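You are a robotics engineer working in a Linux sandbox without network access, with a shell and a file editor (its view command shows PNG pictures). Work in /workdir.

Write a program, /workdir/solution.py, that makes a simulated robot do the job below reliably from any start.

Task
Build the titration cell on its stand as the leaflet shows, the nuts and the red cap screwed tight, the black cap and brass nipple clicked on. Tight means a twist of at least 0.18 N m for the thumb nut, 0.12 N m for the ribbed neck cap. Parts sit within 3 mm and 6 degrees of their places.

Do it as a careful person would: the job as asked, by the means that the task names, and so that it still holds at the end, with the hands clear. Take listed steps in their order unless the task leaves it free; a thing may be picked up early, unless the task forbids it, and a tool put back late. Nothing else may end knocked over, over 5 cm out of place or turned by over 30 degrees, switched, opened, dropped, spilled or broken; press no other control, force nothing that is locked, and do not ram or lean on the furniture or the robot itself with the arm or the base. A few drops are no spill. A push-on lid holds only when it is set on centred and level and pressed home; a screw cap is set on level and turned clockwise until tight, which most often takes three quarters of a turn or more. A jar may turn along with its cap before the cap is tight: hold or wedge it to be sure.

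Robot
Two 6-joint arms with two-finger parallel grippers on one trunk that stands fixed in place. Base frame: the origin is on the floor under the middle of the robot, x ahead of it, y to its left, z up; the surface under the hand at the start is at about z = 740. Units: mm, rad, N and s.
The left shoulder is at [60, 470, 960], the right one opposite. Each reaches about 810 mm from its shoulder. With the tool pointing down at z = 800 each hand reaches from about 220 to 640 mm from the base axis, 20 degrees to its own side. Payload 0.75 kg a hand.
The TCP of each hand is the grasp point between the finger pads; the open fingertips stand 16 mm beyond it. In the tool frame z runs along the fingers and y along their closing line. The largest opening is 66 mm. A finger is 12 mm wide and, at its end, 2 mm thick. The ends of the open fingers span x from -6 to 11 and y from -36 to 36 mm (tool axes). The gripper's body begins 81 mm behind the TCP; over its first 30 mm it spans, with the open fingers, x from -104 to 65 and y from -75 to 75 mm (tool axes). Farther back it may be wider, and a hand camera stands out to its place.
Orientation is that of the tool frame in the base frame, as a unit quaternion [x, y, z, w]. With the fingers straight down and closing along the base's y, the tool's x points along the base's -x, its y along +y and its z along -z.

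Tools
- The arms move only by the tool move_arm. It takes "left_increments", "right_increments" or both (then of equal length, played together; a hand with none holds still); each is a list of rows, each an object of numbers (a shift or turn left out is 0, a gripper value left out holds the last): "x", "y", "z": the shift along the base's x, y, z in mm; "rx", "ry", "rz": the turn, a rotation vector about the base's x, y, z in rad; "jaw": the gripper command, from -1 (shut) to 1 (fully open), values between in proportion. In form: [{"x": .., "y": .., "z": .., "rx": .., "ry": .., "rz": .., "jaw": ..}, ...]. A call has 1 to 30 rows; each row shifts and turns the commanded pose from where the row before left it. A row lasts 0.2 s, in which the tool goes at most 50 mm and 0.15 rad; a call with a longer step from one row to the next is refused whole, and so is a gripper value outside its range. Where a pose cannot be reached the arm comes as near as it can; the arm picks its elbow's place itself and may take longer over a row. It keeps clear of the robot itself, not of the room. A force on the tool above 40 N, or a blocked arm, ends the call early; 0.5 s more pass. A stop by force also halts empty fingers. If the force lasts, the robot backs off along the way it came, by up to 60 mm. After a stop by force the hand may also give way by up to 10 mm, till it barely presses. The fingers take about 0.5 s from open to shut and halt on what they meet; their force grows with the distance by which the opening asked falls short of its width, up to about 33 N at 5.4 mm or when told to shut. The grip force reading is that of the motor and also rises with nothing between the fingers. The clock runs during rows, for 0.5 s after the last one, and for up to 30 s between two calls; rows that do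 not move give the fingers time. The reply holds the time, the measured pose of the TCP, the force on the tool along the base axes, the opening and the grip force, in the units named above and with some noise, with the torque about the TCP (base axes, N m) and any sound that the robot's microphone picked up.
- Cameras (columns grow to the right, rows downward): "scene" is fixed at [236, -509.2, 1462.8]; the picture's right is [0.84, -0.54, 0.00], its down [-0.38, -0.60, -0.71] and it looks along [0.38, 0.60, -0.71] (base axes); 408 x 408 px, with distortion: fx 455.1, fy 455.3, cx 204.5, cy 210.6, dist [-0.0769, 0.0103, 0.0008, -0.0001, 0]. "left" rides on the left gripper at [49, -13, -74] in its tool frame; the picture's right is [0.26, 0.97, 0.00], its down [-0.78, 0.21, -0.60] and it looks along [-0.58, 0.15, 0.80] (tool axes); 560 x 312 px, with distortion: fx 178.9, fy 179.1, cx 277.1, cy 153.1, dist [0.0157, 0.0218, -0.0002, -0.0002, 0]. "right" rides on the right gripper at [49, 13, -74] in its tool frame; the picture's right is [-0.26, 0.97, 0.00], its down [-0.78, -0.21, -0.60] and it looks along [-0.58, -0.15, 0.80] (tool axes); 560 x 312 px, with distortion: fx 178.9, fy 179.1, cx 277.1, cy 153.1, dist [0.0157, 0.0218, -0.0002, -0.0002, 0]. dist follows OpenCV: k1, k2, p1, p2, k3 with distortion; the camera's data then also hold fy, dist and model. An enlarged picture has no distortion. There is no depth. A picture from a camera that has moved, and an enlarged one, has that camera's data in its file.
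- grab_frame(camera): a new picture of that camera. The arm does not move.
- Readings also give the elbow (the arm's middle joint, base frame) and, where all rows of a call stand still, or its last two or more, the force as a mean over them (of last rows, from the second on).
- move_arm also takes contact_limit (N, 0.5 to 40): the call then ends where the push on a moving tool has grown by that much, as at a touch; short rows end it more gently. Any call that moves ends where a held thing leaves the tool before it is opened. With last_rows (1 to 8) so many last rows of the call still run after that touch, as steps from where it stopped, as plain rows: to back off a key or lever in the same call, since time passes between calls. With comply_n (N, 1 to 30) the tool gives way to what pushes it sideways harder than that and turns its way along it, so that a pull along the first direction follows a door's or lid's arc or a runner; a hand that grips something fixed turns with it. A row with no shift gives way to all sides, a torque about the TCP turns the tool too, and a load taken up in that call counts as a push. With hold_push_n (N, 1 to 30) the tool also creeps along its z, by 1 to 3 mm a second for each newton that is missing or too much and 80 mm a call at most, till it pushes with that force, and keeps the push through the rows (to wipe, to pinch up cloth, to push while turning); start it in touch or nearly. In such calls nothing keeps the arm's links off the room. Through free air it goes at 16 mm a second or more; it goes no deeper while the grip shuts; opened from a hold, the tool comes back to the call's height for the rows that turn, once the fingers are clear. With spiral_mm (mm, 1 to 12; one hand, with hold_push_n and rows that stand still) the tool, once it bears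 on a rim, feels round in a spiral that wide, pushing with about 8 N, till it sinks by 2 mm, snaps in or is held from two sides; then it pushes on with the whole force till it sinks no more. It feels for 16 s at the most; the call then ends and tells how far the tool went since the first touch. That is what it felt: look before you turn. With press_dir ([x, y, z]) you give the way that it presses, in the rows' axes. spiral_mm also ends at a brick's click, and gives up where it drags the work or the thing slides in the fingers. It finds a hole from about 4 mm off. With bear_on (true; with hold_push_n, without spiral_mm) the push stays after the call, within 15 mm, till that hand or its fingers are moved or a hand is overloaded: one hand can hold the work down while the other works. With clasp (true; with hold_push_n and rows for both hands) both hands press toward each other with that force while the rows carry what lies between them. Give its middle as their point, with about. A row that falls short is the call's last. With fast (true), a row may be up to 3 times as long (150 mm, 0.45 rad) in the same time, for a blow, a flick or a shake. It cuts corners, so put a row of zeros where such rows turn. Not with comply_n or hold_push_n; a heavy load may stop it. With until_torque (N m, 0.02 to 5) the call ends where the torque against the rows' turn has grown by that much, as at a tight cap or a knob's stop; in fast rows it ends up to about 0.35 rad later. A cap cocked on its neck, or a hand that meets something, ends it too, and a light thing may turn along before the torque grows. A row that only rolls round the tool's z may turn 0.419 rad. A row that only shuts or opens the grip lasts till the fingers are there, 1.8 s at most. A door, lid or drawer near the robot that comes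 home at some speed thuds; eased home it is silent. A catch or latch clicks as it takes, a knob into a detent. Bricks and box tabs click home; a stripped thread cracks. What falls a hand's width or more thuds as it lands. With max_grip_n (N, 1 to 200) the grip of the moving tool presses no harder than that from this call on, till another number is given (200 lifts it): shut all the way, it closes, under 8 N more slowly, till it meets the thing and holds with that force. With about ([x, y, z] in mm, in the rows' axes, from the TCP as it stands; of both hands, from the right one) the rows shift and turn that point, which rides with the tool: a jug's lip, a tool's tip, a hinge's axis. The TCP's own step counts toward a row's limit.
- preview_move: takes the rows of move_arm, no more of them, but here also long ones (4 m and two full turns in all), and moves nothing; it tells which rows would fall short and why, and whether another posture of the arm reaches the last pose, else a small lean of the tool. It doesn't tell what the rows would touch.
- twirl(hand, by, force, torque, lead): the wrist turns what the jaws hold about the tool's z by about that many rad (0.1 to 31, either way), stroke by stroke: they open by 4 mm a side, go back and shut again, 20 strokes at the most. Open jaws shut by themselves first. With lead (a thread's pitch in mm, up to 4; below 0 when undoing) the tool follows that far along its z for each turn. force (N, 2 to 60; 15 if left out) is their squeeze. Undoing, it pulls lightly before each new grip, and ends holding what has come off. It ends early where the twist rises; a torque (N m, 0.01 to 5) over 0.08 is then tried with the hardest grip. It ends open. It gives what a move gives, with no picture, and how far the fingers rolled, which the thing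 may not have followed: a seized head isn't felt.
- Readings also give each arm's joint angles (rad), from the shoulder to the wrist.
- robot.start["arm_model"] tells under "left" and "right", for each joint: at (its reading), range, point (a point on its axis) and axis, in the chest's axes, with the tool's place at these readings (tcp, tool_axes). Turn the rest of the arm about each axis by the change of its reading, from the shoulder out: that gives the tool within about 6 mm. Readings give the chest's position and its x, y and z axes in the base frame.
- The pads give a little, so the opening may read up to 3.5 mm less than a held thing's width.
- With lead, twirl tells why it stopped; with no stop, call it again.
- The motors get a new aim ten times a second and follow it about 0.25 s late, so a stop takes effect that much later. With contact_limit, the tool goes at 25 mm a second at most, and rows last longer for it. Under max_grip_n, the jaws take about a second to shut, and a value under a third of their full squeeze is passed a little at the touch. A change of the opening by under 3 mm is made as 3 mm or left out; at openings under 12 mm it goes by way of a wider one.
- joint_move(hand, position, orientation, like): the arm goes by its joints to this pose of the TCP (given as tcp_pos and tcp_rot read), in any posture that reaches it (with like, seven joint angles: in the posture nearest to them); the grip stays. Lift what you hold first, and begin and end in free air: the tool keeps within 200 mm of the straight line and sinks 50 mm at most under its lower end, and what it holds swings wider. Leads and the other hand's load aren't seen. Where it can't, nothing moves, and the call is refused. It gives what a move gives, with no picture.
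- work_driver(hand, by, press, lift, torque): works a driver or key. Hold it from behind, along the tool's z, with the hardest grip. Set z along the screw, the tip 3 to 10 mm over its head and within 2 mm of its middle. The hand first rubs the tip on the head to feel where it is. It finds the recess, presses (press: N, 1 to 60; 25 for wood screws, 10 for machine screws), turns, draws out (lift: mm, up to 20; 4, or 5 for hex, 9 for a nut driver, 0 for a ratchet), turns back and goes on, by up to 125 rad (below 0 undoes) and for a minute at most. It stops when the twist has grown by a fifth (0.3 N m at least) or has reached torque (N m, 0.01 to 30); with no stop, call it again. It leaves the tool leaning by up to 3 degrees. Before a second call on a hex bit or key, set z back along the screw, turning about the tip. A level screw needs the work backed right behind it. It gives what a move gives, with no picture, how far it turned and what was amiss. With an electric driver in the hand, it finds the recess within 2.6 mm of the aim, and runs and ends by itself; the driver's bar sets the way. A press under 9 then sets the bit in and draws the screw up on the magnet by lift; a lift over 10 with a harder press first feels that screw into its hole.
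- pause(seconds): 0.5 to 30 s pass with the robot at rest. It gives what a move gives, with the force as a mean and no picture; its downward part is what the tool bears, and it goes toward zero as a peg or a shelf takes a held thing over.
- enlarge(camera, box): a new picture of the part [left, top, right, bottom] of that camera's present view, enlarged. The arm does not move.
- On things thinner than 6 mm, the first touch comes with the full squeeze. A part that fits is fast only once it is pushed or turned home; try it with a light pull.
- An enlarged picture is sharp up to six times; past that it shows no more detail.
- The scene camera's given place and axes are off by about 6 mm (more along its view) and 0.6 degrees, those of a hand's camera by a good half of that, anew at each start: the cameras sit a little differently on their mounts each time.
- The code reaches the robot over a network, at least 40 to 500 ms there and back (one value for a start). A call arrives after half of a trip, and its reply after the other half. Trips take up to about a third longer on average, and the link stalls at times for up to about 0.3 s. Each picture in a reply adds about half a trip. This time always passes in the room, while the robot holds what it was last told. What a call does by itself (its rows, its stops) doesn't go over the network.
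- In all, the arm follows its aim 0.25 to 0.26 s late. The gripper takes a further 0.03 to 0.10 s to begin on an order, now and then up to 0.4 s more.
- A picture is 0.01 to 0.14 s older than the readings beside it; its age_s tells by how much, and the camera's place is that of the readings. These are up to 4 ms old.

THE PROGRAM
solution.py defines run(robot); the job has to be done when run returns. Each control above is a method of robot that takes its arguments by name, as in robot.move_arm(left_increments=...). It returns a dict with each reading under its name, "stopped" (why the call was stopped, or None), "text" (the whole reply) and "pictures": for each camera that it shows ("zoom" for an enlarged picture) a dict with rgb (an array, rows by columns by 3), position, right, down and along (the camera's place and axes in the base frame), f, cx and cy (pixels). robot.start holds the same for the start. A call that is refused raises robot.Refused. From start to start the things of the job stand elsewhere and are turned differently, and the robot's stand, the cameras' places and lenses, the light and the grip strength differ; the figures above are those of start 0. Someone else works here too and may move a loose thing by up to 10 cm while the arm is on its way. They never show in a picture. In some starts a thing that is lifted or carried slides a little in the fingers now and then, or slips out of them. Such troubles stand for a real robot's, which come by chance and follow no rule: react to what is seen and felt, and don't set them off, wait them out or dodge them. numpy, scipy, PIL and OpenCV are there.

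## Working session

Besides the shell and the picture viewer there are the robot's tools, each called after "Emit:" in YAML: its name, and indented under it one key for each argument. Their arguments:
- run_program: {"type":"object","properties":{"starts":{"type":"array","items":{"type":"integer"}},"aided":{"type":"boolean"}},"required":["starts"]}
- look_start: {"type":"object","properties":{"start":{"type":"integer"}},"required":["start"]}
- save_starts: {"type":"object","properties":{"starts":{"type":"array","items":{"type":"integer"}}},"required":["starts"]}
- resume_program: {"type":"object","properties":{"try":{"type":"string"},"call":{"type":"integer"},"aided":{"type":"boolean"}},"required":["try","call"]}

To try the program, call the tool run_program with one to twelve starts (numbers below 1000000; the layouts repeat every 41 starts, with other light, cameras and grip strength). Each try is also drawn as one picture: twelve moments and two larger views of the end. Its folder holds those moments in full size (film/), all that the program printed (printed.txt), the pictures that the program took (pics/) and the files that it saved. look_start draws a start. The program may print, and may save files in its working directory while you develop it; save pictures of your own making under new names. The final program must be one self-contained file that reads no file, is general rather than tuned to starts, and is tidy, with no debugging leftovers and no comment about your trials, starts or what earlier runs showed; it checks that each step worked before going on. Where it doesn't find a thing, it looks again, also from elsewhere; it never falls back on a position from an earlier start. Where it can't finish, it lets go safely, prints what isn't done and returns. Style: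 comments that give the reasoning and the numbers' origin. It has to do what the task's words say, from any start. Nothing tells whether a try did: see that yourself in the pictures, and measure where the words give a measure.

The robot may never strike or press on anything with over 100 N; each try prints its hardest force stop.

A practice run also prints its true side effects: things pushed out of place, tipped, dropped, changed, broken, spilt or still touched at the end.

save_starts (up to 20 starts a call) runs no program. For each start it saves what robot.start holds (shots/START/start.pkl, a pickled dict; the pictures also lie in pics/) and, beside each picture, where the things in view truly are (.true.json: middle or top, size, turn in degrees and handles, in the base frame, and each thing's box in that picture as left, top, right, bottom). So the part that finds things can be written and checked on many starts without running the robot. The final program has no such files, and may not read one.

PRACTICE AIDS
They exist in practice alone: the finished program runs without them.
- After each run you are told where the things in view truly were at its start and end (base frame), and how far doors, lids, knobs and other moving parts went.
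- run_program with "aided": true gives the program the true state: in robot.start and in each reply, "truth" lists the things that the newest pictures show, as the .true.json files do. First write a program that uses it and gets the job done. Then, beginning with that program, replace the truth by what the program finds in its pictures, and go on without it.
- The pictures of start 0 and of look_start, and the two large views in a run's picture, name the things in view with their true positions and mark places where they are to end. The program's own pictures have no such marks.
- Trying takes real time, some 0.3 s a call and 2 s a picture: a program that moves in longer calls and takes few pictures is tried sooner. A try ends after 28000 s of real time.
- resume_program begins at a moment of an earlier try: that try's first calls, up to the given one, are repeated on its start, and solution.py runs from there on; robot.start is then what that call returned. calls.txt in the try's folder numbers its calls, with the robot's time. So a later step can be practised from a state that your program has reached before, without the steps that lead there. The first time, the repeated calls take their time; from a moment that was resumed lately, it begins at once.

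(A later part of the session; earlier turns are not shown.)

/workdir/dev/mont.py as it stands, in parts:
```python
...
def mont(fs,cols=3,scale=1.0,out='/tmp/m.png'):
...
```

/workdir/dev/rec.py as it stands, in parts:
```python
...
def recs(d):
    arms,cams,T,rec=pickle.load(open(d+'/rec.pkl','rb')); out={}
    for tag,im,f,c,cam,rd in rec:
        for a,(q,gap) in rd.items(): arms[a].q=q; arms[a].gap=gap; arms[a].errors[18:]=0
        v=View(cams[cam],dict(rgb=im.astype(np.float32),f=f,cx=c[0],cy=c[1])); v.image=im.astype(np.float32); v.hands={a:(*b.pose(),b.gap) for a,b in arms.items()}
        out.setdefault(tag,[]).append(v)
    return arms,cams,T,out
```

```bash
cd /workdir; cat src/20_parts.py src/30_belief.py src/40_arm.py
```

```text
class Kind:
    def __init__(self, solids):
        self.solids = solids


def tube(bore, outside, low, high, **options):
    return Lathe([(bore, low), (outside, low), (outside, high), (bore, high)], **options)


def mark(radius, height, x, y):
    """A circle that shows on a face."""
    return Lathe([(0, height - 0.1), (radius, height), (0, height)], (x, y, 0), glass=True)


PORTS = {"green": (-16.5, -16.5), "yellow": (16.5, 16.5), "blue": (-16.5, 16.5)}
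NECK = (16.5, -16.5)
POSTS = ((-55, 0), (55, 0))
STAND = Kind([Block((-74.6, -64.3, 0), (74.6, 64.3, 38)),
              Lathe([(26.5, 38), (33.8, 38), (33.8, 52), (28.4, 52), (26.5, 49)])]
             + [Lathe([(0, 38), (3.95, 38), (3.95, 145), (2.6, 147), (0, 147)], (x, y, 0)) for x, y in POSTS])
HEAD = Kind([Block((-37, -37, 0), (37, 37, 14)), Block((37, -17, 0), (71, 17, 14)),
             Block((-71, -17, 0), (-37, 17, 14)), tube(5.3, 7.5, 14, 28, at=(*NECK, 0), plain=(0,))]
            + [mark(4.6, 14, *at) for at in POSTS]
            + [mark(r, 14, *at) for at in PORTS.values() for r in (8.63, 14.45)])
TRAY = Kind([Block((-105.4, -52.4, 0), (110, 47.9, 10))])


# ----------------------------------------------------------------------------
# What is known, and how well. One Kalman filter holds the errors of the arms'
# readings, of the cameras' mounts and of the place of every thing, so that
# each picture both finds things and calibrates the robot.
# ----------------------------------------------------------------------------

class Belief:
    def __init__(self):
        self.cov = np.zeros((0, 0))
        self.owners = []

    def enlist(self, owner, spread):
        first = len(self.cov)
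        owner.belief, owner.states = self, slice(first, first + len(spread))
        self.cov = np.pad(self.cov, (0, len(spread)))
        self.owners.append(owner)
        self.reset(owner.states, spread)

    def reset(self, states, spread):
        self.fade(states, 0.0, spread)

    def fade(self, states, keep, spread):
        """Keeps a share of what is known of these states; the rest is new chance."""
        self.cov[states] *= keep
        self.cov[:, states] *= keep
        self.cov[states, states] += (1 - keep ** 2) * np.diag(np.square(spread))

    def update(self, A, prior, found, information):
        """The quantities A x, whose covariance was `prior`, came out as
        `found` in a fit that added this much information."""
        gain = np.linalg.solve(prior, A @ self.cov).T
        after = np.linalg.inv(np.linalg.inv(prior) + information)
        change = gain @ found
        self.cov -= gain @ (prior - after) @ gain.T
        self.cov = (self.cov + self.cov.T) / 2
        for owner in self.owners:
            owner.absorb(change[owner.states])


class Frame:
    """A pose in a parent's axes; its six states are a shift and a turn."""

    def __init__(self, belief, parent, p, R, spread):
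        self.parent, self.p, self.R = parent, np.array(p, float), np.array(R, float)
        belief.enlist(self, spread)

    def base(self):
        return self.parent.pose() if self.parent else (np.zeros(3), np.eye(3))

    def pose(self):
        p, R = self.base()
        return p + R @ self.p, R @ self.R

    def point(self, *local):
        p, R = self.pose()
        return p + R @ local

    def jacobian(self, about):
        """How the states shift the point `about` of this frame, and turn it."""
        J = self.parent.jacobian(about) if self.parent else np.zeros((6, len(self.belief.cov)))
        p, R = self.base()
        J[:, self.states] += twist_map(p + R @ self.p, R, about)
        return J

    def absorb(self, change):
        self.p, self.R = self.p + change[:3], turn(change[3:]) @ self.R

    def put(self, parent, p, R, spread):
        self.parent, self.p, self.R = parent, np.array(p, float), np.array(R, float)
        self.belief.reset(self.states, spread)

    def hand_to(self, parent, spread):
        """Stays where it is, but goes with another parent from now on."""
        (p, R), (p0, R0) = self.pose(), parent.pose()
        self.put(parent, (p - p0) @ R0, R0.T @ R, spread)

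    def loosen(self, spread):
        self.belief.cov[self.states, self.states] += np.diag(np.square(spread))

    def rides_on(self, other):
        return self is other or (self.parent is not None and self.parent.rides_on(other))


class Body:
    """Solids at a pose."""

    def __init__(self, solids, p, R):
        self.solids, self.p, self.R = solids, p, R
        self.corners = np.vstack([s.corners for s in solids]) @ R.T + p
        low, high = self.corners.min(0), self.corners.max(0)
        self.middle, self.size = (low + high) / 2, norm(high - low) / 2

    def moved(self, twist, about):
        W = turn(twist[3:])
        return Body(self.solids, about + W @ (self.p - about) + twist[:3], W @ self.R)

    def local(self, P):
        return (P - self.p) @ self.R

    def edges(self, eye, step):
        found = [s.edges(self.local(eye), step) for s in self.solids if s.drawn]
        P, T, N = (np.vstack(a) @ self.R.T for a in zip(*found))
        return P + self.p, T, N

    def hides(self, eye, P):
        hidden = np.zeros(len(P), bool)
        near = np.flatnonzero(norm(np.cross(unit(P - eye), self.middle - eye)) < self.size)
        for solid in self.solids if len(near) else ():
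            hidden[near] |= solid.hides(self.local(eye), self.local(P[near]))
        return hidden

    def clearance(self, P, far):
        """The least distance to the points, or `far` if that is less."""
        Q = self.local(P[norm(P - self.middle) < self.size + far])
        for solid in self.solids if len(Q) else ():
            near = ((Q > solid.corners.min(0) - far) & (Q < solid.corners.max(0) + far)).all(1)
            if near.any():
                far = min(far, solid.distance(Q[near]).min())
        return far


class Thing(Frame):
    """A thing of the job. Its origin is the middle of its underside."""

    def __init__(self, belief, name, kind):
        super().__init__(belief, None, np.zeros(3), np.eye(3), np.zeros(6))
        self.name, self.kind = name, kind

    def body(self):
        return Body(self.kind.solids, *self.pose())


# ----------------------------------------------------------------------------
# The arms.
# ----------------------------------------------------------------------------

# Link lengths and the upper arm's crook, as they follow from the joints'
# points in robot.start["arm_model"].
UPPER_ARM, FOREARM, HAND, CROOK = 305.85, 300.0, 199.8, 0.19597
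OPENING = 66.0

# How far the real hand may be from the readings. The task's "2 to 6 degrees"
# are mostly fixed offsets of the joints; then come bending under the arm's
# weight (rad per N m) and the shoulder's place and lean.
ARM_SPREAD = [0.035] * 6 + [0, 3e-4, 5e-4, 5e-3, 5e-3, 0] + [2, 2, 2, 0.004, 0.004, 0]
# What that model leaves over; it is new after about 100 mm of travel.
SLACK_SPREAD = [0.25] * 3 + [0.0015] * 3

# A joint stops short of its aim: it sags (rad per N m of weight), and its
# friction holds it back against the way it moves (rad, and rad per N m).
# These are first guesses; Arm.lag learns the rest from the readings.
SAG = np.array([0, -2.4, -1.3, -15, 0, 0]) / 1000
DRAG = np.array([2.6, 7.0, 7.5, 2.0, 3.0, 3.0]) / 1000
LOAD_DRAG = np.array([0, 1.2, 0, 0, 0, 0]) / 1000


class Arm:
    """Steers the real hand, not the command, and is the frame of that hand."""
    parent = None
    rides_on = Frame.rides_on
    point = Frame.point

    def __init__(self, robot, belief, side):
        self.robot, self.side, self.sign = robot, side, 1 if side == "right" else -1
        model = robot.start["arm_model"][side]
        self.shoulder = np.add(model["point"][1], robot.start["chest position"])
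        self.limits = np.delete(model["range"], 2, 0)      # the third joint is a dummy
        self.q = np.delete(model["at"], 2)
        self.gap, self.force = robot.start[side + "_finger_gap"], np.zeros(3)
        self.errors = np.zeros(len(ARM_SPREAD) + len(SLACK_SPREAD))
        belief.enlist(self, ARM_SPREAD + SLACK_SPREAD)
        self.way, self.lag = np.ones(6), np.zeros((2, 6))
        self.aim = self.command = self.other = None

    # --- kinematics ---

    def chain(self, q):
        """The hand's pose, and each joint's axis and a point on it."""
        swung = rz(self.sign * q[0])
        elbow = self.shoulder + swung @ ry(q[1] + CROOK)[:, 2] * UPPER_ARM
        fore = swung @ ry(q[1] + q[2])
        wrist = elbow + fore[:, 2] * FOREARM
        rolled = fore @ rz(self.sign * q[3])
        R = rolled @ ry(q[4]) @ rz(self.sign * q[5])
        axes = np.array([self.sign * EZ, swung[:, 1], swung[:, 1],
                         self.sign * fore[:, 2], rolled[:, 1], self.sign * R[:, 2]])
        pivots = np.array([self.shoulder, self.shoulder, elbow, wrist, wrist, wrist])
        return wrist + R[:, 2] * HAND, R, axes, pivots

    def rates(self, q):
        p, _, axes, pivots = self.chain(q)
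        return np.vstack([np.cross(axes, p - pivots).T, axes.T])

    def weight(self, q):
        """Torque of the arm's weight at each joint (N m), from rough masses (kg)."""
        _, R, axes, pivots = self.chain(q)
        shoulder, elbow, wrist = pivots[1:4]
        places = np.array([(shoulder + elbow) / 2, (elbow + wrist) / 2, wrist, wrist + 80 * R[:, 2]])
        masses = np.array([1.2, 1.0, 0.4, 0.9]) * (np.arange(6)[:, None] <= [1, 2, 3, 5])
        moments = masses @ places - masses.sum(1)[:, None] * pivots
        return -9.81e-3 * (moments[:, 1] * axes[:, 0] - moments[:, 0] * axes[:, 1])

    def bent(self, q):
        return q + self.errors[:6] + self.errors[6:12] * self.weight(q)

    def pose(self, q=None):
        """Where the real hand is at these readings."""
        p, R, _, _ = self.chain(self.bent(self.q if q is None else q))
        W, e = turn(self.errors[15:18]), self.errors
        return self.shoulder + W @ (p - self.shoulder) + e[12:15] + e[18:21], turn(e[21:]) @ W @ R

    def solve(self, p, R):
        """The readings at which the real hand has this pose; None if out of reach."""
        W, e = turn(self.errors[15:18]), self.errors
        R = W.T @ turn(-e[21:]) @ R
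        wrist = (p - e[12:15] - e[18:21] - self.shoulder) @ W - R[:, 2] * HAND
        cos = (wrist @ wrist - UPPER_ARM ** 2 - FOREARM ** 2) / (2 * UPPER_ARM * FOREARM)
        # Nearly straight, the elbow answers a mm with a degree; folded up, the
        # hand comes too near the upper arm and the trunk.
        if not -0.75 < cos < 0.985:
            return None
        bend = np.arccos(cos)
        rise = (np.arctan2(norm(wrist[:2]), wrist[2])
                - np.arctan2(FOREARM * np.sin(bend), UPPER_ARM + FOREARM * cos))
        M = (rz(bearing(wrist)) @ ry(rise + bend)).T @ R
        flip = 1 if M[0, 2] >= 0 else -1
        q = np.array([self.sign * bearing(wrist), rise - CROOK, bend + CROOK,
                      self.sign * bearing(flip * M[:, 2]), flip * lean(M),
                      self.sign * np.arctan2(flip * M[2, 1], -flip * M[2, 0])])
        q = q - (self.bent(q) - q)
        return q if ((q > self.limits[:, 0] + 0.08) & (q < self.limits[:, 1] - 0.08)).all() else None

    def jacobian(self, about):
        J = np.zeros((6, len(self.belief.cov)))
        p = self.pose()[0]
        at_hand = twist_map(p, np.eye(3), about)
        joints = at_hand @ self.rates(self.bent(self.q))
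        J[:, self.states] = np.hstack([joints, joints * self.weight(self.q),
                                       twist_map(self.shoulder, np.eye(3), about), at_hand])
        return J

    def absorb(self, change):
        self.errors += change

    def sharpened(self, q, p, R=None):
        """Joint readings come in whole mrad; a pose read with them is finer."""
        p0, R0, _, _ = self.chain(q)
        J = self.rates(q)
        A, b = [np.eye(6) / 4e-4, J[:3] / 0.08], [np.zeros(6), (p - p0) / 0.08]
        if R is not None:
            A, b = [np.eye(6) / 4e-3, J[:3] / 0.05, J[3:] / 2e-4], [b[0], (p - p0) / 0.05, rotvec(R @ R0.T) / 2e-4]
        return q + np.linalg.lstsq(np.vstack(A), np.concatenate(b), rcond=None)[0]

    def note(self, reply):
        q = self.sharpened(np.delete(reply[self.side + "_joint angles"], 2), reply[self.side + "_tcp_pos"])
        keep = np.exp(-norm(self.rates(q) @ (q - self.q) * [1, 1, 1, 200, 200, 200]) / 100)
        self.belief.fade(slice(self.states.stop - 6, self.states.stop), keep, SLACK_SPREAD)
        self.errors[18:] *= keep
        self.q, self.gap = q, reply[self.side + "_finger_gap"]
        self.force = np.array(reply.get(self.side + "_mean force", reply[self.side + "_ft_force"]))

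    # --- motion ---

    def call(self, name, **arguments):
        reply = getattr(self.robot, name)(**arguments)
        self.note(reply)
        self.other.note(reply)
        return reply

    def lead(self, q):
        """By how much the aim has to be ahead for the joints to come to q."""
        weight = self.weight(q)
        return (SAG * weight + self.way * (DRAG + LOAD_DRAG * abs(weight))
                + self.lag[(self.way > 0) * 1, range(6)])

    def anchor(self):
        """Rows only add to the command, which no reading gives. A joint move
        to where the hand is makes the command known."""
        self.aim = self.q + self.lead(self.q)
        p, R, _, _ = self.chain(self.aim)
        self.command = p, R
        self.call("joint_move", hand=self.side, position=p.tolist(),
                  orientation=Rotation.from_matrix(R).as_quat().tolist(),
                  like=np.insert(self.aim, 2, 0).tolist())

    def rows(self, aims):
        """Rows through these joint aims, split to stay under 50 mm and 0.15 rad."""
        rows = []
        for aim in aims:
            steps = np.array([self.rates(q) @ (aim - self.aim) for q in (self.aim, (self.aim + aim) / 2, aim)])
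            count = 1 + int(max(norm(steps[:, :3]).max() / 42, norm(steps[:, 3:]).max() / 0.13))
            for q in np.linspace(self.aim, aim, count + 1)[1:]:
                (p, R, _, _), (p0, R0) = self.chain(q), self.command
                # Rounded as the robot rounds them, or the command would drift.
                shift, spin = (p - p0).round(1), (rotvec(R @ R0.T) / DEG).round(2) * DEG
                self.command = p0 + shift, turn(spin) @ R0
                rows.append(dict(zip(("x", "y", "z", "rx", "ry", "rz"), np.r_[shift, spin].tolist())))
            self.aim = aim
        return rows

    def send(self, rows, **options):
        for first in range(0, len(rows), 30):
            reply = self.call("move_arm", **{self.side + "_increments": rows[first:first + 30]}, **options)
            if reply["stopped"] or "out of reach" in reply["text"]:
                print("halt", reply["stopped"], self.side, self.q.round(2))
                self.anchor()
                break
        return reply

    def follow(self, path, learn=0.6, jaw=None):
        """Through these readings, one to a row, with friction allowed for."""
        aims, last = [], self.q
        for q in path:
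            self.way = np.where(abs(q - last) > 5e-4, np.sign(q - last), self.way)
            aims.append(q + self.lead(q))
            last = q
        rows = self.rows(aims)
        if jaw is not None:
            rows[0]["jaw"] = float(2 * jaw / OPENING - 1)
        reply = self.send(rows)
        # Each aim also has some chance error, so only a share of a miss is learnt.
        miss = learn * np.clip(path[-1] - self.q, -0.02, 0.02)
        self.lag += miss * np.where((self.way > 0) == [[False], [True]], 1, 0.5)
        return reply

    def joint_path(self, start, goal, step=30):
        """Evenly in the joints, about `step` mm to a row."""
        change = goal - start
        span = max(norm(self.rates((start + goal) / 2)[:3] @ change), abs(change).max() * 250)
        return list(np.linspace(start, goal, 2 + int(span / step))[1:])

    def line(self, start, goal, step=10):
        """Straight from one pose to another; None if some of it is out of reach."""
        shift, spin = goal[0] - start[0], rotvec(goal[1] @ start[1].T)
        count = 1 + int(max(norm(shift), norm(spin) * 150) / step)
        path = [self.solve(start[0] + k * shift, turn(k * spin) @ start[1])
                for k in np.arange(1, count + 1) / count]
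        return None if any(q is None for q in path) else path

    def eased(self, path):
        """The same path with its last step drawn out, so that nothing overshoots."""
        before = path[-2] if len(path) > 1 else self.q
        return path[:-1] + [before + k * (path[-1] - before) for k in (0.6, 0.9, 1)]

    def jaw(self, opening, **options):
        return self.send([{"jaw": float(2 * min(opening, OPENING) / OPENING - 1)}, {}], **options)
```

```bash
cd /workdir; cat src/50_vision.py dev/live.py dev/off.py dev/fitdims.py dev/rec.py dev/mont.py
```

```text
# ----------------------------------------------------------------------------
# Seeing: the outlines of known solids are laid on the edges of a picture.
# ----------------------------------------------------------------------------

# An edge counts by half where the colour changes by this much to a pixel,
# which is about three times the cameras' grain after smoothing.
EDGE = 4.0


class Camera(Frame):
    def __init__(self, robot, belief, name, arm=None):
        picture = robot.start["pictures"][name]
        p, R = self.given(picture)
        # The spreads are the task's figures for how the mounts differ.
        spread = [6, 6, 8, 0.01, 0.01, 0.01]
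        if arm:
            p0, R0, _, _ = arm.chain(arm.q)
            p, R, spread = (p - p0) @ R0, R0.T @ R, [3, 3, 3, 0.006, 0.006, 0.006]
        super().__init__(belief, arm, p, R, spread)
        self.robot, self.name, self.mount = robot, name, (p, R)
        self.lens = picture["f"], np.array([picture["cx"], picture["cy"]]), picture["dist"][:2]
        self.size = np.array(picture["rgb"].shape[1::-1])

    @staticmethod
    def given(picture):
        axes = np.array([picture["right"], picture["down"], picture["along"]]).T
        return np.array(picture["position"], float), Rotation.from_matrix(axes).as_matrix()

    def pixels(self, P, pose=None):
        """Where points lie in the whole, distorted picture."""
        (p, R), (f, centre, (k1, k2)) = pose or self.pose(), self.lens
        X = (P - p) @ R
        x = np.clip(X[..., :2] / np.maximum(X[..., 2:], 1), -3, 3)
        rr = np.minimum((x * x).sum(-1, keepdims=True), 3)
        return f * x * (1 + k1 * rr + k2 * rr * rr) + centre

    def shoot(self, P=None, margin=0.0):
        """A view enlarged round the points and a margin (mm), or else the whole."""
        low, high = np.zeros(2), self.size.astype(float)
        if P is not None:
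            u = np.clip(self.pixels(P), 0, self.size)
            extra = margin * self.lens[0] / norm(P.mean(0) - self.pose()[0])
            # Beyond six times a picture shows no more.
            half = self.size * np.clip(((np.ptp(u, axis=0) + 2 * extra) / self.size).max(), 1 / 6, 1) / 2
            middle = np.clip((u.min(0) + u.max(0)) / 2, half, self.size - half)
            low, high = np.maximum(middle - half, 0), np.minimum(middle + half, self.size)
        picture = self.robot.enlarge(camera=self.name, box=[*low.tolist(), *high.tolist()])["pictures"]["zoom"]
        if self.parent:
            # The arm may have crept since it was read; the picture tells by how much.
            p, R = self.given(picture)
            R = R @ self.mount[1].T
            self.parent.q = self.parent.sharpened(self.parent.q, p - R @ self.mount[0], R)
        return View(self, picture)


class View:
    """An undistorted picture."""

    def __init__(self, camera, picture):
        self.camera, self.f = camera, picture["f"]
        self.centre = np.array([picture["cx"], picture["cy"]])
        self.image = cv2.GaussianBlur(picture["rgb"].astype(np.float32), (0, 0), 0.8)
        self.size = np.array(self.image.shape[1::-1])
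        self.readings = camera.parent and (camera.parent.q, camera.parent.gap)
        self.maps = None
        self.refresh()

    def refresh(self):
        self.eye, self.axes = self.camera.pose()

    def project(self, P):
        X = (P - self.eye) @ self.axes
        return self.f * X[..., :2] / np.maximum(X[..., 2:], 1e-3) + self.centre

    def inside(self, u, margin=3):
        return ((u > margin) & (u < self.size - 1 - margin)).all(-1)

    def across(self, P, T):
        """The direction, in the picture, across edges with these tangents."""
        return unit(self.project(P + 0.05 * T) - self.project(P))[..., ::-1] * [1, -1]

    def rates(self, P, n, about):
        """How a shift, and a turn round `about`, move the points along n (px)."""
        X = (P - self.eye) @ self.axes
        g = (np.c_[n, -(n * X[:, :2]).sum(1) / X[:, 2]] * self.f / X[:, 2:]) @ self.axes.T
        return np.c_[g, np.cross(P - about, g)]

    def outline(self, body, blockers, margin=3):
        """Those edge points of a body that the camera can see, 6 px apart."""
        P, T, N = body.edges(self.eye, max(6 * norm(body.middle - self.eye) / self.f, 0.8))
        seen = np.flatnonzero(self.inside(self.project(P), margin))
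        for blocker in [body] + blockers:
            seen = seen[~blocker.hides(self.eye, P[seen] + 0.25 * N[seen])]
        return P[seen], T[seen]

    def peaks(self, u, n, reach):
        """Offsets and strengths (0 to 1) of the edges crossed by short lines along n."""
        s = np.arange(-reach - 2, reach + 3, dtype=np.float32)
        profile = 0
        for k in (-2.5, 0, 2.5):
            at = ((u + k * n[:, ::-1] * [1, -1])[:, None] + s[:, None] * n[:, None]).astype(np.float32)
            profile = profile + cv2.remap(self.image, at[..., 0], at[..., 1], cv2.INTER_LINEAR,
                                          borderMode=cv2.BORDER_REPLICATE)
        slope = norm(profile[:, 2:] - profile[:, :-2]) / 6
        a, b, c = slope[:, :-2], slope[:, 1:-1], slope[:, 2:]
        top = (b >= a) & (b > c) & (b > 0.3 * EDGE)
        offsets = s[2:-2] + np.where(top, 0.5 * (a - c) / np.minimum(a - 2 * b + c, -1e-6), 0)
        return offsets, np.where(top, b * b / (b * b + EDGE ** 2), 0)

    def edge_maps(self):
        """At half size, for each of 12 directions: how much an edge stands out there."""
        if self.maps is None:
            small = cv2.resize(self.image, None, fx=0.5, fy=0.5, interpolation=cv2.INTER_AREA)
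            gx, gy = (cv2.Sobel(small, cv2.CV_32F, *d) / 16 for d in ((1, 0), (0, 1)))
            xx, xy, yy = (gx * gx).sum(2), (gx * gy).sum(2), (gy * gy).sum(2)
            total, maps = xx + yy + 1e-6, []
            for angle in np.arange(12) * np.pi / 6:
                along = np.clip(((xx - yy) * np.cos(angle) + 2 * xy * np.sin(angle)) / total, 0, 1)
                m = (along ** 3 * total / (total + EDGE ** 2)).astype(np.float32)
                m = cv2.GaussianBlur(cv2.dilate(m, np.ones((2, 2))), (0, 0), 1.0)
                maps.append(m - 0.7 * cv2.blur(m, (15, 15)))
            self.maps = np.array(maps)
        return self.maps

    def shifts(self, P, T, reach, count):
        """The best few shifts (px) of an outline, each with its score."""
        maps, half, skip = self.edge_maps(), int(reach / 2) + 1, max(1, len(P) // 250)
        P, T = P[::skip], T[::skip]
        directions = np.round(bearing(self.across(P, T).T) / np.pi * 12).astype(int) % 12
        score = np.zeros((2 * half + 1, 2 * half + 1), np.float32)
        for (x, y), d in zip(np.round((self.project(P) - 0.5) / 2).astype(int) - half, directions):
            x0, y0 = max(x, 0), max(y, 0)
            part = maps[d, y0:max(y + 2 * half + 1, 0), x0:max(x + 2 * half + 1, 0)]
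            score[y0 - y:y0 - y + part.shape[0], x0 - x:x0 - x + part.shape[1]] += part
        best = []
        for _ in range(count):
            y, x = np.unravel_index(score.argmax(), score.shape)
            best.append((score[y, x] / len(P), 2.0 * np.array([x - half, y - half])))
            score[max(y - 3, 0):y + 4, max(x - 3, 0):x + 4] = -np.inf
        return best


class Fit:
    """Moves things, as far as what is known allows, onto the edges of one view."""

    def __init__(self, view, things, blockers):
        view.refresh()
        self.view, self.things, self.blockers = view, things, blockers
        self.bodies = [thing.body() for thing in things]
        self.A = np.vstack([thing.jacobian(body.middle) - view.camera.jacobian(body.middle)
                            for thing, body in zip(things, self.bodies)])
        # The models are a little off too: by 0.06 mm, and 0.2 % in size, hence in depth.
        self.prior = self.A @ things[0].belief.cov @ self.A.T
        for i, body in enumerate(self.bodies):
            ray = 0.002 * (body.middle - view.eye)
            self.prior[6 * i:6 * i + 6, 6 * i:6 * i + 6] += (
                np.diag([0.06] * 3 + [0.1 / body.size] * 3) ** 2 + np.pad(np.outer(ray, ray), (0, 3)))
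        self.twist, self.information, self.support, self.count = None, None, None, None

    def outlines(self, twist, margin=3):
        bodies = [b.moved(x, b.middle) for b, x in zip(self.bodies, twist.reshape(-1, 6))]
        return [self.view.outline(b, [o for o in bodies if o is not b] + self.blockers, margin)
                for b in bodies]

    def starts(self, count):
        """First guesses: where a search finds the first thing and those that go with it."""
        view, middle = self.view, self.bodies[0].middle
        scale = view.f / ((middle - view.eye) @ view.axes[:, 2])
        G = np.zeros((3, len(self.prior)))
        G[:2, :3] = view.rates(np.array([middle] * 2), np.eye(2), middle)[:, :3]
        G[2, :3] = unit(middle - view.eye)
        spread = G @ self.prior @ G.T
        reach = 3 * np.sqrt(np.linalg.eigvalsh(spread[:2, :2])[1])
        if reach < 5:
            return [np.zeros(len(self.prior))]
        gain = np.linalg.solve(spread, G @ self.prior).T
        # Another depth is worth a try where it would change the outline by 2 px.
        depth = 1.3 / np.sqrt(np.linalg.inv(spread)[2, 2])
        growth = depth * self.bodies[0].size * scale ** 2 / view.f
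        found = []
        for nearer in (0, -depth, depth) if growth > 2 else (0,):
            twist = gain @ [0, 0, nearer]
            outlines = self.outlines(twist, -reach / 2)
            P, T = (np.vstack(a) for a in zip(*[
                o for o, thing in zip(outlines, self.things) if thing.rides_on(self.things[0])]))
            for score, shift in view.shifts(P, T, reach + 2, count) if len(P) > 7 else ():
                expected = spread[2, :2] @ np.linalg.solve(spread[:2, :2], shift)
                found.append((score, twist + gain @ [*shift, expected]))
        found.sort(key=lambda f: -f[0])
        return [twist for _, twist in found[:count]] or [np.zeros(len(self.prior))]

    def refine(self, twist, blurs):
        """Each point is drawn to the edges near it, `near` shrinking from round to round."""
        view, stiffness, size = self.view, np.linalg.inv(self.prior), len(self.prior)
        for blur in blurs:
            outlines = self.outlines(twist)
            owner = np.concatenate([np.full(len(P), i) for i, (P, _) in enumerate(outlines)])
            count = np.bincount(owner, minlength=len(outlines))
            if len(owner) < 8:
                return twist, np.zeros((size, size)), 0.0 * count, count
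            P, T = (np.vstack(a) for a in zip(*outlines))
            n, J, step = view.across(P, T), np.zeros((len(P), size)), np.zeros(size)
            offsets, strengths = view.peaks(view.project(P), n, int(3 * blur) + 2)
            for i, body in enumerate(self.bodies):
                mine = owner == i
                J[mine, 6 * i:6 * i + 6] = view.rates(P[mine], n[mine], body.middle + twist[6 * i:6 * i + 3])
            for _ in range(6):
                pull = strengths * np.exp(-0.5 * ((offsets - (J @ step)[:, None]) / blur) ** 2)
                total = pull.sum(1)
                weight = total / (total + 0.25)
                # Neighbouring points err together, so each counts for a quarter.
                weighted = J.T * weight / (4 * blur ** 2)
                information = weighted @ J
                step = np.linalg.solve(information + stiffness,
                                       weighted @ ((pull * offsets).sum(1) / (total + 1e-9)) - stiffness @ twist)
            twist = twist + step
        return twist, information, np.bincount(owner, weight, len(count)) / np.maximum(count, 1), count

    def run(self, count=3):
        def merit(result):
            twist, _, support, points = result
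            return support @ points / (points.sum() + 10) - 0.002 * twist @ np.linalg.solve(self.prior, twist)

        self.twist, self.information, self.support, self.count = max(
            (self.refine(twist, (5, 2.5, 1.4, 0.9)) for twist in self.starts(count)), key=merit)
        return self

    def accept(self):
        self.things[0].belief.update(self.A, self.prior, self.twist, self.information)
        self.view.refresh()
import sys,pickle
sys.path.insert(0,'/workdir/dev')
from core import *
from kin import Log,truth
class Rig:
    def __init__(s,robot):
        s.r=Log(robot); s.b=Belief(); s.arms={a:Arm(s.r,s.b,a) for a in('left','right')}
        s.L,s.R=s.arms['left'],s.arms['right']; s.L.other,s.R.other=s.R,s.L
        s.cams={a:Camera(s.r,s.b,a,s.arms.get(a)) for a in('left','right','scene')}
        s.L.anchor(); s.R.anchor(); s.T=truth(s.r)
    def thing(s,kind,name,i=0,sd=(.4,.4,0,0,0,.006),z=None):
        d=s.T[name][i]; t=Thing(s.b,name,kind); t.put(None,[*d['centre'][:2],z or d['foot_top_z'][0]],rz(d['yaw']*DEG),sd); return t
    def go(s,a,p,R):
        q=a.solve(np.array(p,float),R)
        if q is None: print('unreachable',p); return False
        a.follow(a.eased(a.joint_path(a.q,q))); return True
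    def viewpose(s,a,P,tilt,dist,daz=0,roll=0,off=-.45):
        c=s.cams[a.side]; P=np.array(P,float); R=tool(bearing(P-a.shoulder)+daz,tilt,roll)
        return P-R@(c.p+c.R@unit([0,off,1])*dist),R
    def view(s,a,P,rad,*args,zmin=0,**k):
        p,R=s.viewpose(a,P,*args,**k)
        if p[2]<zmin: print('low',P,p); return
        if s.go(a,p,R): return s.cams[a.side].shoot(np.array([P],float),rad)
import sys,os,json,pickle,time
sys.path.insert(0,'/workdir/dev')
import build; open('/workdir/dev/core.py','w').write(build.text())
from core import *
from dims import pictures,tr
from vis import loadpic
from mont import mont
np.set_printoptions(precision=2,suppress=True,linewidth=200)
class Fake:
    def __init__(s,d):
        s.start,s.pics=pictures(d)
        for c in s.start['pictures']: s.start['pictures'][c]['rgb']=cv2.imread(d+'/pics/000_%s.png'%c)[...,::-1]
    def enlarge(s,**k): return {'pictures':{'zoom':loadpic(s.next)}}
class Rig:
    def __init__(s,d):
        s.r=Fake(d); s.b=Belief(); s.arms={a:Arm(s.r,s.b,a) for a in('left','right')}
        s.cams={a:Camera(s.r,s.b,a,s.arms.get(a)) for a in('left','right','scene')}
    def view(s,p):
        for a in s.arms.values(): a.note(p['read'])
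        s.r.next=p['file']; return s.cams[p['cam']].shoot()
    def thing(s,kind,p,yaw,sd=(3,3,0,0,0,.03)):
        t=Thing(s.b,'',kind); t.put(None,p,rz(yaw),sd); return t
def draw(view,bodies,blockers=(),scale=1.5,col=(255,0,255)):
    im=cv2.resize(view.image.clip(0,255).astype(np.uint8),None,fx=scale,fy=scale,interpolation=cv2.INTER_CUBIC)
    for b in bodies:
        P,T=view.outline(b,[o for o in bodies if o is not b]+list(blockers))
        for u in view.project(P): cv2.circle(im,tuple(np.round(((u+.5)*scale-.5)*16).astype(int)),14,col,-1,cv2.LINE_AA,4)
    return im
def calibrate(run,skip=1,show=False):
    g=Rig('/workdir/runs/012_start%d'%run); st=g.r.start
    c,y=tr(st,'cell stand'); S=g.thing(STAND,[*c[:2],740],y,(.3,.3,0,0,0,.005)); c,y=tr(st,'cell head'); H=g.thing(HEAD,[*c[:2],740],y,(.3,.3,0,0,0,.005))
    P0=g.b.cov.copy()
    for rnd in range(2):
        g.b.cov=P0.copy()
        for p in g.r.pics[::skip]:
            if p['note']['tag']=='tray': continue
            v=g.view(p); t=time.time(); f=Fit(v,[S if p['note']['tag']=='stand' else H],[]).run()
            if show and rnd==0: print(p['cam'],p['note']['tag'],f.support,f.count,f.twist[:3],f.twist[3:]/DEG,'%.2fs'%(time.time()-t))
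            if f.support[0]>.6: f.accept()
    return g
if __name__=='__main__':
    g=calibrate(2,3,True)
    for a in g.arms.values(): print(a.errors[:6]*1000,a.errors[6:12]*1000,a.errors[12:15],a.errors[15:18]*1000,g.cams[a.side].p-g.cams[a.side].mount[0])
from off import *
def fitdims(make,D,free,views,poses,sigmas=(3,2,1.4,0.9,0.7),cam=(.3,.3,.3,.002,.002,.002),blockers=None,sd0=1.5):
    """views[i]=(view,k): sees the object at poses[k]=[x,y,z,yaw] (x,y,yaw free); each view has a small own error"""
    D=dict(D); nf=len(free); npz=3*len(poses); tw=np.zeros((len(views),6)); N=nf+npz+6*len(views)
    def body(E,k,j):
        b=Body(make(E),np.array(poses[k][:3],float),rz(poses[k][3])); return b.moved(tw[j],b.middle) if j is not None else b
    for sigma in sigmas:
        Js=[];ds=[];ss=[]
        for j,(v,k) in enumerate(views):
            b=body(D,k,j); step=max(5.0137*norm(b.middle-v.eye)/v.f,.4137); P,T,Nn=b.edges(v.eye,step); idx=np.flatnonzero(v.inside(v.project(P)))
            for o in [b]+(blockers[j] if blockers else []): idx=idx[~o.hides(v.eye,P[idx]+.25*Nn[idx])]
            if getattr(v,'mask',None) is not None:
                u=v.project(P[idx]).astype(int); idx=idx[~v.mask[u[:,1],u[:,0]]]
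            if len(idx)<5: continue
            u=v.project(P[idx]); n=v.across(P[idx],T[idx]); d,s=v.peaks(u,n,int(3*sigma)+2); J=np.zeros((len(idx),N))
            for i,key in enumerate(free):
                for eps in (1e-4,-1e-4):
                    E=dict(D); E[key]+=eps; P2=Body(make(E),b.p,b.R).edges(v.eye,step)[0]
                    if len(P2)==len(P): J[:,i]=((v.project(P2[idx])-u)*n).sum(1)/eps; break
            J[:,nf+3*k:nf+3*k+3]=v.rates(P[idx],n,b.p)[:,[0,1,5]]; J[:,nf+npz+6*j:][:,:6]=v.rates(P[idx],n,b.middle)
            Js.append(J); ds.append(d); ss.append(s)
        J,d,s=np.vstack(Js),np.vstack(ds),np.vstack(ss); z=np.zeros(N)
        reg=np.r_[np.full(nf,1/sd0**2),np.tile([.01,.01,100],len(poses)),np.tile(1/np.square(cam),len(views))]; z0=np.r_[np.zeros(nf+npz),tw.ravel()]
        for _ in range(10):
            r=s*np.exp(-.5*((d-(J@z)[:,None])/sigma)**2); tot=r.sum(1); t=(r*d).sum(1)/(tot+1e-9); w=tot/(tot+.25)/(4*sigma**2)
            H=J.T@(J*w[:,None])+np.diag(reg); z=np.linalg.solve(H,J.T@(w*t)-reg*z0)
        for i,key in enumerate(free): D[key]+=z[i]
        for k,p in enumerate(poses): p[0]+=z[nf+3*k]; p[1]+=z[nf+3*k+1]; p[3]+=z[nf+3*k+2]
        tw+=z[nf+npz:].reshape(-1,6)
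    sd=np.sqrt(np.diag(np.linalg.inv(H)))
    print('support %.2f rms %.2f'%((tot/(tot+.25)).mean(),np.sqrt((w*(t-J@z)**2).sum()/w.sum())),' '.join('%s=%.2f(%.2f)'%(k,D[k],sd[i]) for i,k in enumerate(free)))
    return D,[body(D,k,j) for j,(v,k) in enumerate(views)]
def darkmask(v):
    g=v.image.max(2); m=(g<75).astype(np.uint8); m=cv2.morphologyEx(m,cv2.MORPH_OPEN,np.ones((9,9)))
    n,l,st,_=cv2.connectedComponentsWithStats(m); out=np.zeros(m.shape,np.uint8)
    for i in range(1,n):
        if st[i,1]+st[i,3]>=m.shape[0]: out[l==i]=1
    return cv2.dilate(out,np.ones((9,9)))>0
from fitdims import *
def recs(d):
    arms,cams,T,rec=pickle.load(open(d+'/rec.pkl','rb')); out={}
    for tag,im,f,c,cam,rd in rec:
        for a,(q,gap) in rd.items(): arms[a].q=q; arms[a].gap=gap; arms[a].errors[18:]=0
        v=View(cams[cam],dict(rgb=im.astype(np.float32),f=f,cx=c[0],cy=c[1])); v.image=im.astype(np.float32); v.hands={a:(*b.pose(),b.gap) for a,b in arms.items()}
        out.setdefault(tag,[]).append(v)
    return arms,cams,T,out
import sys,glob
from PIL import Image, ImageDraw
def mont(fs,cols=3,scale=1.0,out='/tmp/m.png'):
    ims=[Image.open(f).convert('RGB') if isinstance(f,str) else Image.fromarray(f) for f in fs]
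    w=int(max(i.width for i in ims)*scale); h=int(max(i.height for i in ims)*scale)
    W=Image.new('RGB',(w*cols,h*((len(ims)+cols-1)//cols)))
    for k,(i,f) in enumerate(zip(ims,fs)):
        i=i.resize((int(i.width*scale),int(i.height*scale)),Image.LANCZOS)
        if isinstance(f,str): ImageDraw.Draw(i).text((2,2),f.split('/')[-1][:-4],fill=(255,255,0))
        W.paste(i,((k%cols)*w,(k//cols)*h))
    W.save(out)
if __name__=='__main__':
    d=sys.argv[1]
    if d=='last': d=sorted(glob.glob('/workdir/runs/*'))[-1]
    fs=sorted(glob.glob(d+'/pics/*.png'),key=lambda f:int(f.split('/')[-1].split('_')[0]))
    sel=sys.argv[2]
    if ':' in sel: a,b=map(int,sel.split(':')); fs=[f for f in fs if a<=int(f.split('/')[-1].split('_')[0])<=b]
    else: n=list(map(int,sel.split(','))); fs=[f for f in fs if int(f.split('/')[-1].split('_')[0]) in n]
    mont(fs,int(sys.argv[3]) if len(sys.argv)>3 else 3,float(sys.argv[4]) if len(sys.argv)>4 else 1)
```

```bash
cd /workdir; cat solution.py; cat dev/kin.py; cat dev/build.py; cat > /tmp/a.py <<'E'
import sys; sys.path.insert(0,'/workdir/dev')
from rec import *
arms,cams,T,V=recs('/workdir/runs/018_start0')
for k,v in T.items(): print(k,[(np.round(d['centre'],1).tolist(),d.get('size'),d.get('yaw'),d.get('foot_top_z')) for d in v])
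ims=[v.image.astype(np.uint8) for t in ('nut','red','black','nipple') for v in V[t]]
mont(ims,3,0.9)
E
python3 /tmp/a.py
```

```text
import sys; sys.path.insert(0,'/workdir/dev')
from live import *
def run(robot):
    g=Rig(robot); L,R=g.L,g.R; S=g.thing(STAND,'cell stand'); rec=[]
    def keep(tag,v):
        if v is not None: rec.append((tag,v.image.astype(np.float16),v.f,v.centre,v.camera.name,{a:(b.q,b.gap) for a,b in g.arms.items()}))
    def park(a): g.go(a,[330,-a.sign*330,1010],tool(a.sign*.5,0.2))
    park(R)
    for a in (L,R):
        for tilt,daz,roll in ((.1,0,0),(.7,-.4,.5),(.6,.4,-.6),(.3,.3,1.2),(.4,-.3,-1.2),(.75,0,0)):
            v=g.view(a,S.point(0,0,60),95,tilt,290,daz,roll,zmin=930)
            if v: f=Fit(v,[S],[]).run(); print(a.side,f.support.round(2),f.twist[:3].round(1)); f.accept(); keep('stand',v)
        park(a)
    c=lambda n:np.array(g.T[n][0]['centre'])
    for tag,P,rad in (('nut',[522,317,748],22),('red',[610,410,750],35),('black',[580,310,749],30),('nipple',[560,260,752],30),('cup',c('cell cup'),55),('gasket',c('cell gasket'),45),('neck',c('cell head')+[-15,-17,8],22)):
        for tilt,dist,daz in ((.15,215,0),(.55,215,-.3),(.85,235,.3)):
            if tag=='gasket': daz=-.3 if tilt<.8 else .4
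            keep(tag,g.view(L,P,rad,tilt,dist,daz,zmin=845))
    g.go(L,[400,300,1000],tool(-.5,.2)); park(L)
    for tag,P,rad in (('rack',(c('generator electrode')+c('bead tube'))/2-[0,0,25],100),('gas',c('gas inlet')+[0,0,35],28),('gen',c('generator electrode')+[0,0,35],28),('bead',c('bead tube')+[0,0,5],35),('ind',c('indicator electrode')+[0,0,35],28)):
        for tilt,dist,daz in ((.45,250,-.1),(.9,250,-.5),(1.0,250,.2)):
            keep(tag,g.view(R,P,rad,tilt,dist+(60 if tag=='rack' else 0),daz,zmin=870))
    g.go(R,[400,-250,1000],tool(.5,.2)); park(R)
    # the left gripper, seen by the right camera
    P=np.array([360,40,1010.])
    g.go(R,*g.viewpose(R,P+[0,0,30],1.25,215,off=-.25))
    for tilt,roll in [(0,r) for r in np.arange(-2.6,2.7,.52)]+[(.9,0),(.9,1.5),(.9,-1.5)]:
        if g.go(L,P,tool(-.9,tilt,roll)): keep('hand',g.cams['right'].shoot(np.array([L.point(0,0,-45)]),85))
    g.go(L,[400,300,950],tool(-.5,.0))
    for gap in (66,40,21,8):
        L.jaw(gap); keep('own',g.cams['left'].shoot(np.array([L.point(0,0,0)]),45))
    for a in g.arms.values(): a.robot=None
    for a in g.cams.values(): a.robot=None
    pickle.dump((g.arms,g.cams,g.T,rec),open('rec.pkl','wb'))
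import numpy as np, pickle
from scipy.spatial.transform import Rotation as Rot
def rx(a): c,s=np.cos(a),np.sin(a); return np.array([[1,0,0],[0,c,-s],[0,s,c]])
def ry(a): c,s=np.cos(a),np.sin(a); return np.array([[c,0,s],[0,1,0],[-s,0,c]])
def rz(a): c,s=np.cos(a),np.sin(a); return np.array([[c,-s,0],[s,c,0],[0,0,1]])
UP=305.85; FORE=300.0; HAND=199.8; BEND=0.19597
EZ=np.array([0,0,1.])
def wrap(a): return (a+np.pi)%(2*np.pi)-np.pi
class Kin:
    def __init__(s,side,start):
        s.side=side; s.s=1 if side=='right' else -1
        m=start['arm_model'][side]
        s.S=np.array(m['point'][1])+start['chest position']
        s.q0=np.delete(m['at'],2); s.lim=np.delete(m['range'],2,0)
    def fk(s,q,full=False):
        A=rz(s.s*q[0]); E=s.S+A@ry(q[1]+BEND)@EZ*UP
        B=A@ry(q[1]+q[2]); W=E+B@EZ*FORE
        C=B@rz(s.s*q[3]); R=C@ry(q[4])@rz(s.s*q[5]); p=W+R[:,2]*HAND
        if not full: return p,R
        ax=np.array([s.s*EZ,A[:,1],A[:,1],s.s*B[:,2],C[:,1],s.s*R[:,2]])
        pt=np.array([s.S,s.S,E,W,W,W])
        J=np.vstack([np.cross(ax,p-pt).T,ax.T])
        return p,R,J,E,W
    def ik(s,p,R,near=None):
        W=p-R[:,2]*HAND-s.S; r=np.hypot(W[0],W[1]); d=np.linalg.norm(W)
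        c=(d*d-UP*UP-FORE*FORE)/(2*UP*FORE)
        if c>0.9995: return None
        e=np.arccos(c); az=np.arctan2(W[1],W[0])
        a=np.arctan2(r,W[2])-np.arctan2(FORE*np.sin(e),UP+FORE*np.cos(e))
        M=(rz(az)@ry(a+e)).T@R
        q5=np.arccos(np.clip(M[2,2],-1,1)); q4=np.arctan2(M[1,2],M[0,2]); q6=np.arctan2(M[2,1],-M[2,0])
        q=np.array([s.s*az,a-BEND,e+BEND,s.s*q4,q5,s.s*q6])
        if abs(q[3])>np.pi/2: q[3]=wrap(q[3]+np.pi); q[4]=-q[4]; q[5]=wrap(q[5]+np.pi)
        return q
def tool(az,tilt,roll=0.):
    """fingers pointing down, swung out by tilt toward azimuth az"""
    return rz(az)@ry(np.pi-tilt)@rz(roll)
class Log:
    def __init__(s,robot):
        s.r=robot; s.start=robot.start; s.Refused=robot.Refused; s.n=0; s.f=open('log.pkl','wb'); s.note={}
        s.dump('start',{},robot.start)
    def dump(s,name,k,r):
        d={a:b for a,b in r.items() if a not in('pictures',)}
        d['pictures']={c:{a:b for a,b in p.items() if a!='rgb'} for c,p in r.get('pictures',{}).items()}
        pickle.dump((s.n,name,k,d,dict(s.note)),s.f); s.f.flush()
    def __getattr__(s,name):
        def f(**k):
            s.n+=1
            r=getattr(s.r,name)(**k); s.dump(name,k,r); return r
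        return f
def load(d):
    f=open(d+'/log.pkl','rb'); o=[]
    while True:
        try: o.append(pickle.load(f))
        except EOFError: return o
class Arm(Kin):
    def __init__(s,robot,side):
        super().__init__(side,robot.start); s.r=robot; s.qc=s.q0.copy(); s.last=robot.start
    def rows(s,qs):
        out=[]; p0,R0=s.fk(s.qc)
        for q in qs:
            p,R=s.fk(q); d=p-p0; w=Rot.from_matrix(R@R0.T).as_rotvec()
            out.append(dict(zip(('x','y','z','rx','ry','rz'),map(float,np.r_[d,w])))); p0,R0=p,R
        s.qc=np.array(qs[-1]); return out
    def play(s,qs,jaw=None,**k):
        for i in range(0,len(qs),30):
            rows=s.rows(qs[i:i+30])
            if jaw is not None: rows[0]['jaw']=jaw
            s.r.note[s.side+'_qc']=s.qc.copy()
            s.last=s.r.move_arm(**{s.side+'_increments':rows},**k)
            if s.last['stopped']: print('STOP',s.last['stopped'])
            if 'out of reach' in s.last['text']:
                print('REACH',s.r.n,[v for a,v in s.last.items() if 'reach' in a]); jm(s,*s.fk(readq(s,s.last))); break
        return s.last
    def goq(s,q,jaw=None,hold=0):
        n=1
        while True:
            qs=[s.qc+(q-s.qc)*i/n for i in range(n+1)]; P=[s.fk(a) for a in qs]
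            if all(np.linalg.norm(a[0]-b[0])<40 and Rot.from_matrix(a[1]@b[1].T).magnitude()<0.14 for a,b in zip(P,P[1:])): break
            n+=1
        return s.play(qs[1:]+[q]*hold,jaw)
    def go(s,p,R,jaw=None,hold=0):
        q=s.ik(np.array(p,float),R)
        if q is None: print('unreachable',p); return None
        return s.goq(q,jaw,hold)
def readq(k,r):
    q=np.delete(r[k.side+'_joint angles'],2).astype(float)
    p,R,J,_,_=k.fk(q,True)
    A=np.vstack([np.eye(6)/0.0004,J[:3]/0.08]); b=np.r_[np.zeros(6),(np.array(r[k.side+'_tcp_pos'])-p)/0.08]
    return q+np.linalg.lstsq(A,b,rcond=None)[0]
def jm(a,p,R):
    a.qc=a.ik(np.array(p,float),R); a.r.note[a.side+'_qc']=a.qc.copy()
    a.last=a.r.joint_move(hand=a.side,position=list(map(float,p)),orientation=Rot.from_matrix(R).as_quat().tolist(),like=np.insert(a.qc,2,0).tolist())
def campose(k,r):
    p=np.array(r[k.side+'_tcp_pos']); R=Rot.from_quat(r[k.side+'_tcp_rot']).as_matrix()
    s=k.s
    C=np.array([[-0.2567*s,0.9665,0],[-0.7752,-0.2059*s,-0.5973],[-0.5773,-0.1533*s,0.802]])
    return p+R@np.array([49,13*s,-73.7]), C@R.T
def zoom(arm,P,rad,cam=None):
    r=arm.r
    if cam=='scene':
        p=r.start['pictures']['scene']; c=p['position']; C=np.array([p['right'],p['down'],p['along']]); asp=1
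    else:
        cam=arm.side; p=r.start['pictures'][cam]; c,C=campose(arm,arm.last); asp=560/312
    v=C@(np.array(P)-c); x=v[:2]/v[2]; r2=x@x; x=x*(1+p['dist'][0]*r2+p['dist'][1]*r2*r2)
    u=p['f']*x+[p['cx'],p['cy']]; h=p['f']*rad/v[2]
    H,W=p['rgb'].shape[:2]; h=min(h,H/2); u=np.clip(u,[h*asp,h],[W-h*asp,H-h])
    try: return r.enlarge(camera=cam,box=[max(0,float(u[0]-h*asp)),max(0,float(u[1]-h)),min(W,float(u[0]+h*asp)),min(H,float(u[1]+h))])['pictures']['zoom']
    except r.Refused as e: print('refused',e)
def truth(r):
    T={}
    for t in r.start['truth']: T.setdefault(t['name'],[]).append(t)
    return T

def viewpose(arm,P,tilt,dist,daz=0.,roll=0.,off=-0.5):
    """TCP pose from which the hand camera sees P at dist, off (tan) above the picture's middle"""
    P=np.array(P,float); az=np.arctan2(*(P-arm.S)[1::-1])+daz; R=tool(az,tilt,roll); s=arm.s
    C=np.array([[-0.2567*s,0.9665,0],[-0.7752,-0.2059*s,-0.5973],[-0.5773,-0.1533*s,0.802]])
    d=C.T@np.array([0,off,1.]); d/=np.linalg.norm(d)
    return P-R@(np.array([49,13*s,-73.7])+d*dist),R
def view(arm,P,tilt,dist,rad,daz=0.,roll=0.,off=-0.5,wide=False):
    p,R=viewpose(arm,P,tilt,dist,daz,roll,off)
    if arm.go(p+[0,0,6],R,hold=2) is None: return
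    if wide: arm.r.grab_frame(camera=arm.side)
    return zoom(arm,P,rad)
import glob,sys
def text(upto='99'):
    return ''.join(open(f).read() for f in sorted(glob.glob('/workdir/src/*.py')) if f.split('/')[-1][:2]<=upto)
if __name__=='__main__':
    open('/workdir/dev/core.py','w').write(text())
    if len(sys.argv)>1: open('/workdir/solution.py','w').write(text())
cell stand [([466.0, 80.0, 813.0], [150.0, 130.0, 147.0], -92.0, [740.0, 887.0])]
cell cup [([625.0, 138.0, 777.0], [66.0, 66.0, 75.0], -81.0, [740.0, 815.0])]
cell gasket [([417.0, 219.0, 745.0], [75.0, 75.0, 10.0], -93.0, [740.0, 750.0])]
cell head [([359.0, 355.0, 754.0], [142.0, 74.0, 28.0], -86.0, [740.0, 768.0])]
spacer [([514.0, -58.0, 784.0], [18.0, 18.0, 80.0], -90.0, [744.0, 823.0]), ([514.0, -113.0, 784.0], [18.0, 18.0, 80.0], -90.0, [744.0, 823.0])]
small stir bar [([514.0, -168.0, 756.0], [9.0, 9.0, 25.0], -90.0, [744.0, 769.0])]
joint sleeve [([459.0, -58.0, 754.0], [21.0, 21.0, 21.0], -90.0, [744.0, 765.0]), ([459.0, -113.0, 754.0], [21.0, 21.0, 21.0], -90.0, [744.0, 765.0]), ([459.0, -168.0, 754.0], [21.0, 21.0, 21.0], -90.0, [744.0, 765.0])]
septum plug [([459.0, -223.0, 751.0], [15.0, 15.0, 15.0], -90.0, [744.0, 759.0])]
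generator electrode [([653.0, -80.0, 806.0], [19.0, 19.0, 101.0], -90.0, [756.0, 857.0])]
indicator electrode [([653.0, -180.0, 810.0], [18.0, 18.0, 104.0], -90.0, [758.0, 862.0])]
gas inlet [([653.0, -30.0, 807.0], [18.0, 18.0, 102.0], -90.0, [756.0, 858.0])]
bead tube [([653.0, -130.0, 848.0], [21.0, 21.0, 59.0], -90.0, [819.0, 878.0])]
vent stopper [([514.0, -223.0, 754.0], [16.0, 16.0, 21.0], -90.0, [744.0, 765.0])]
```

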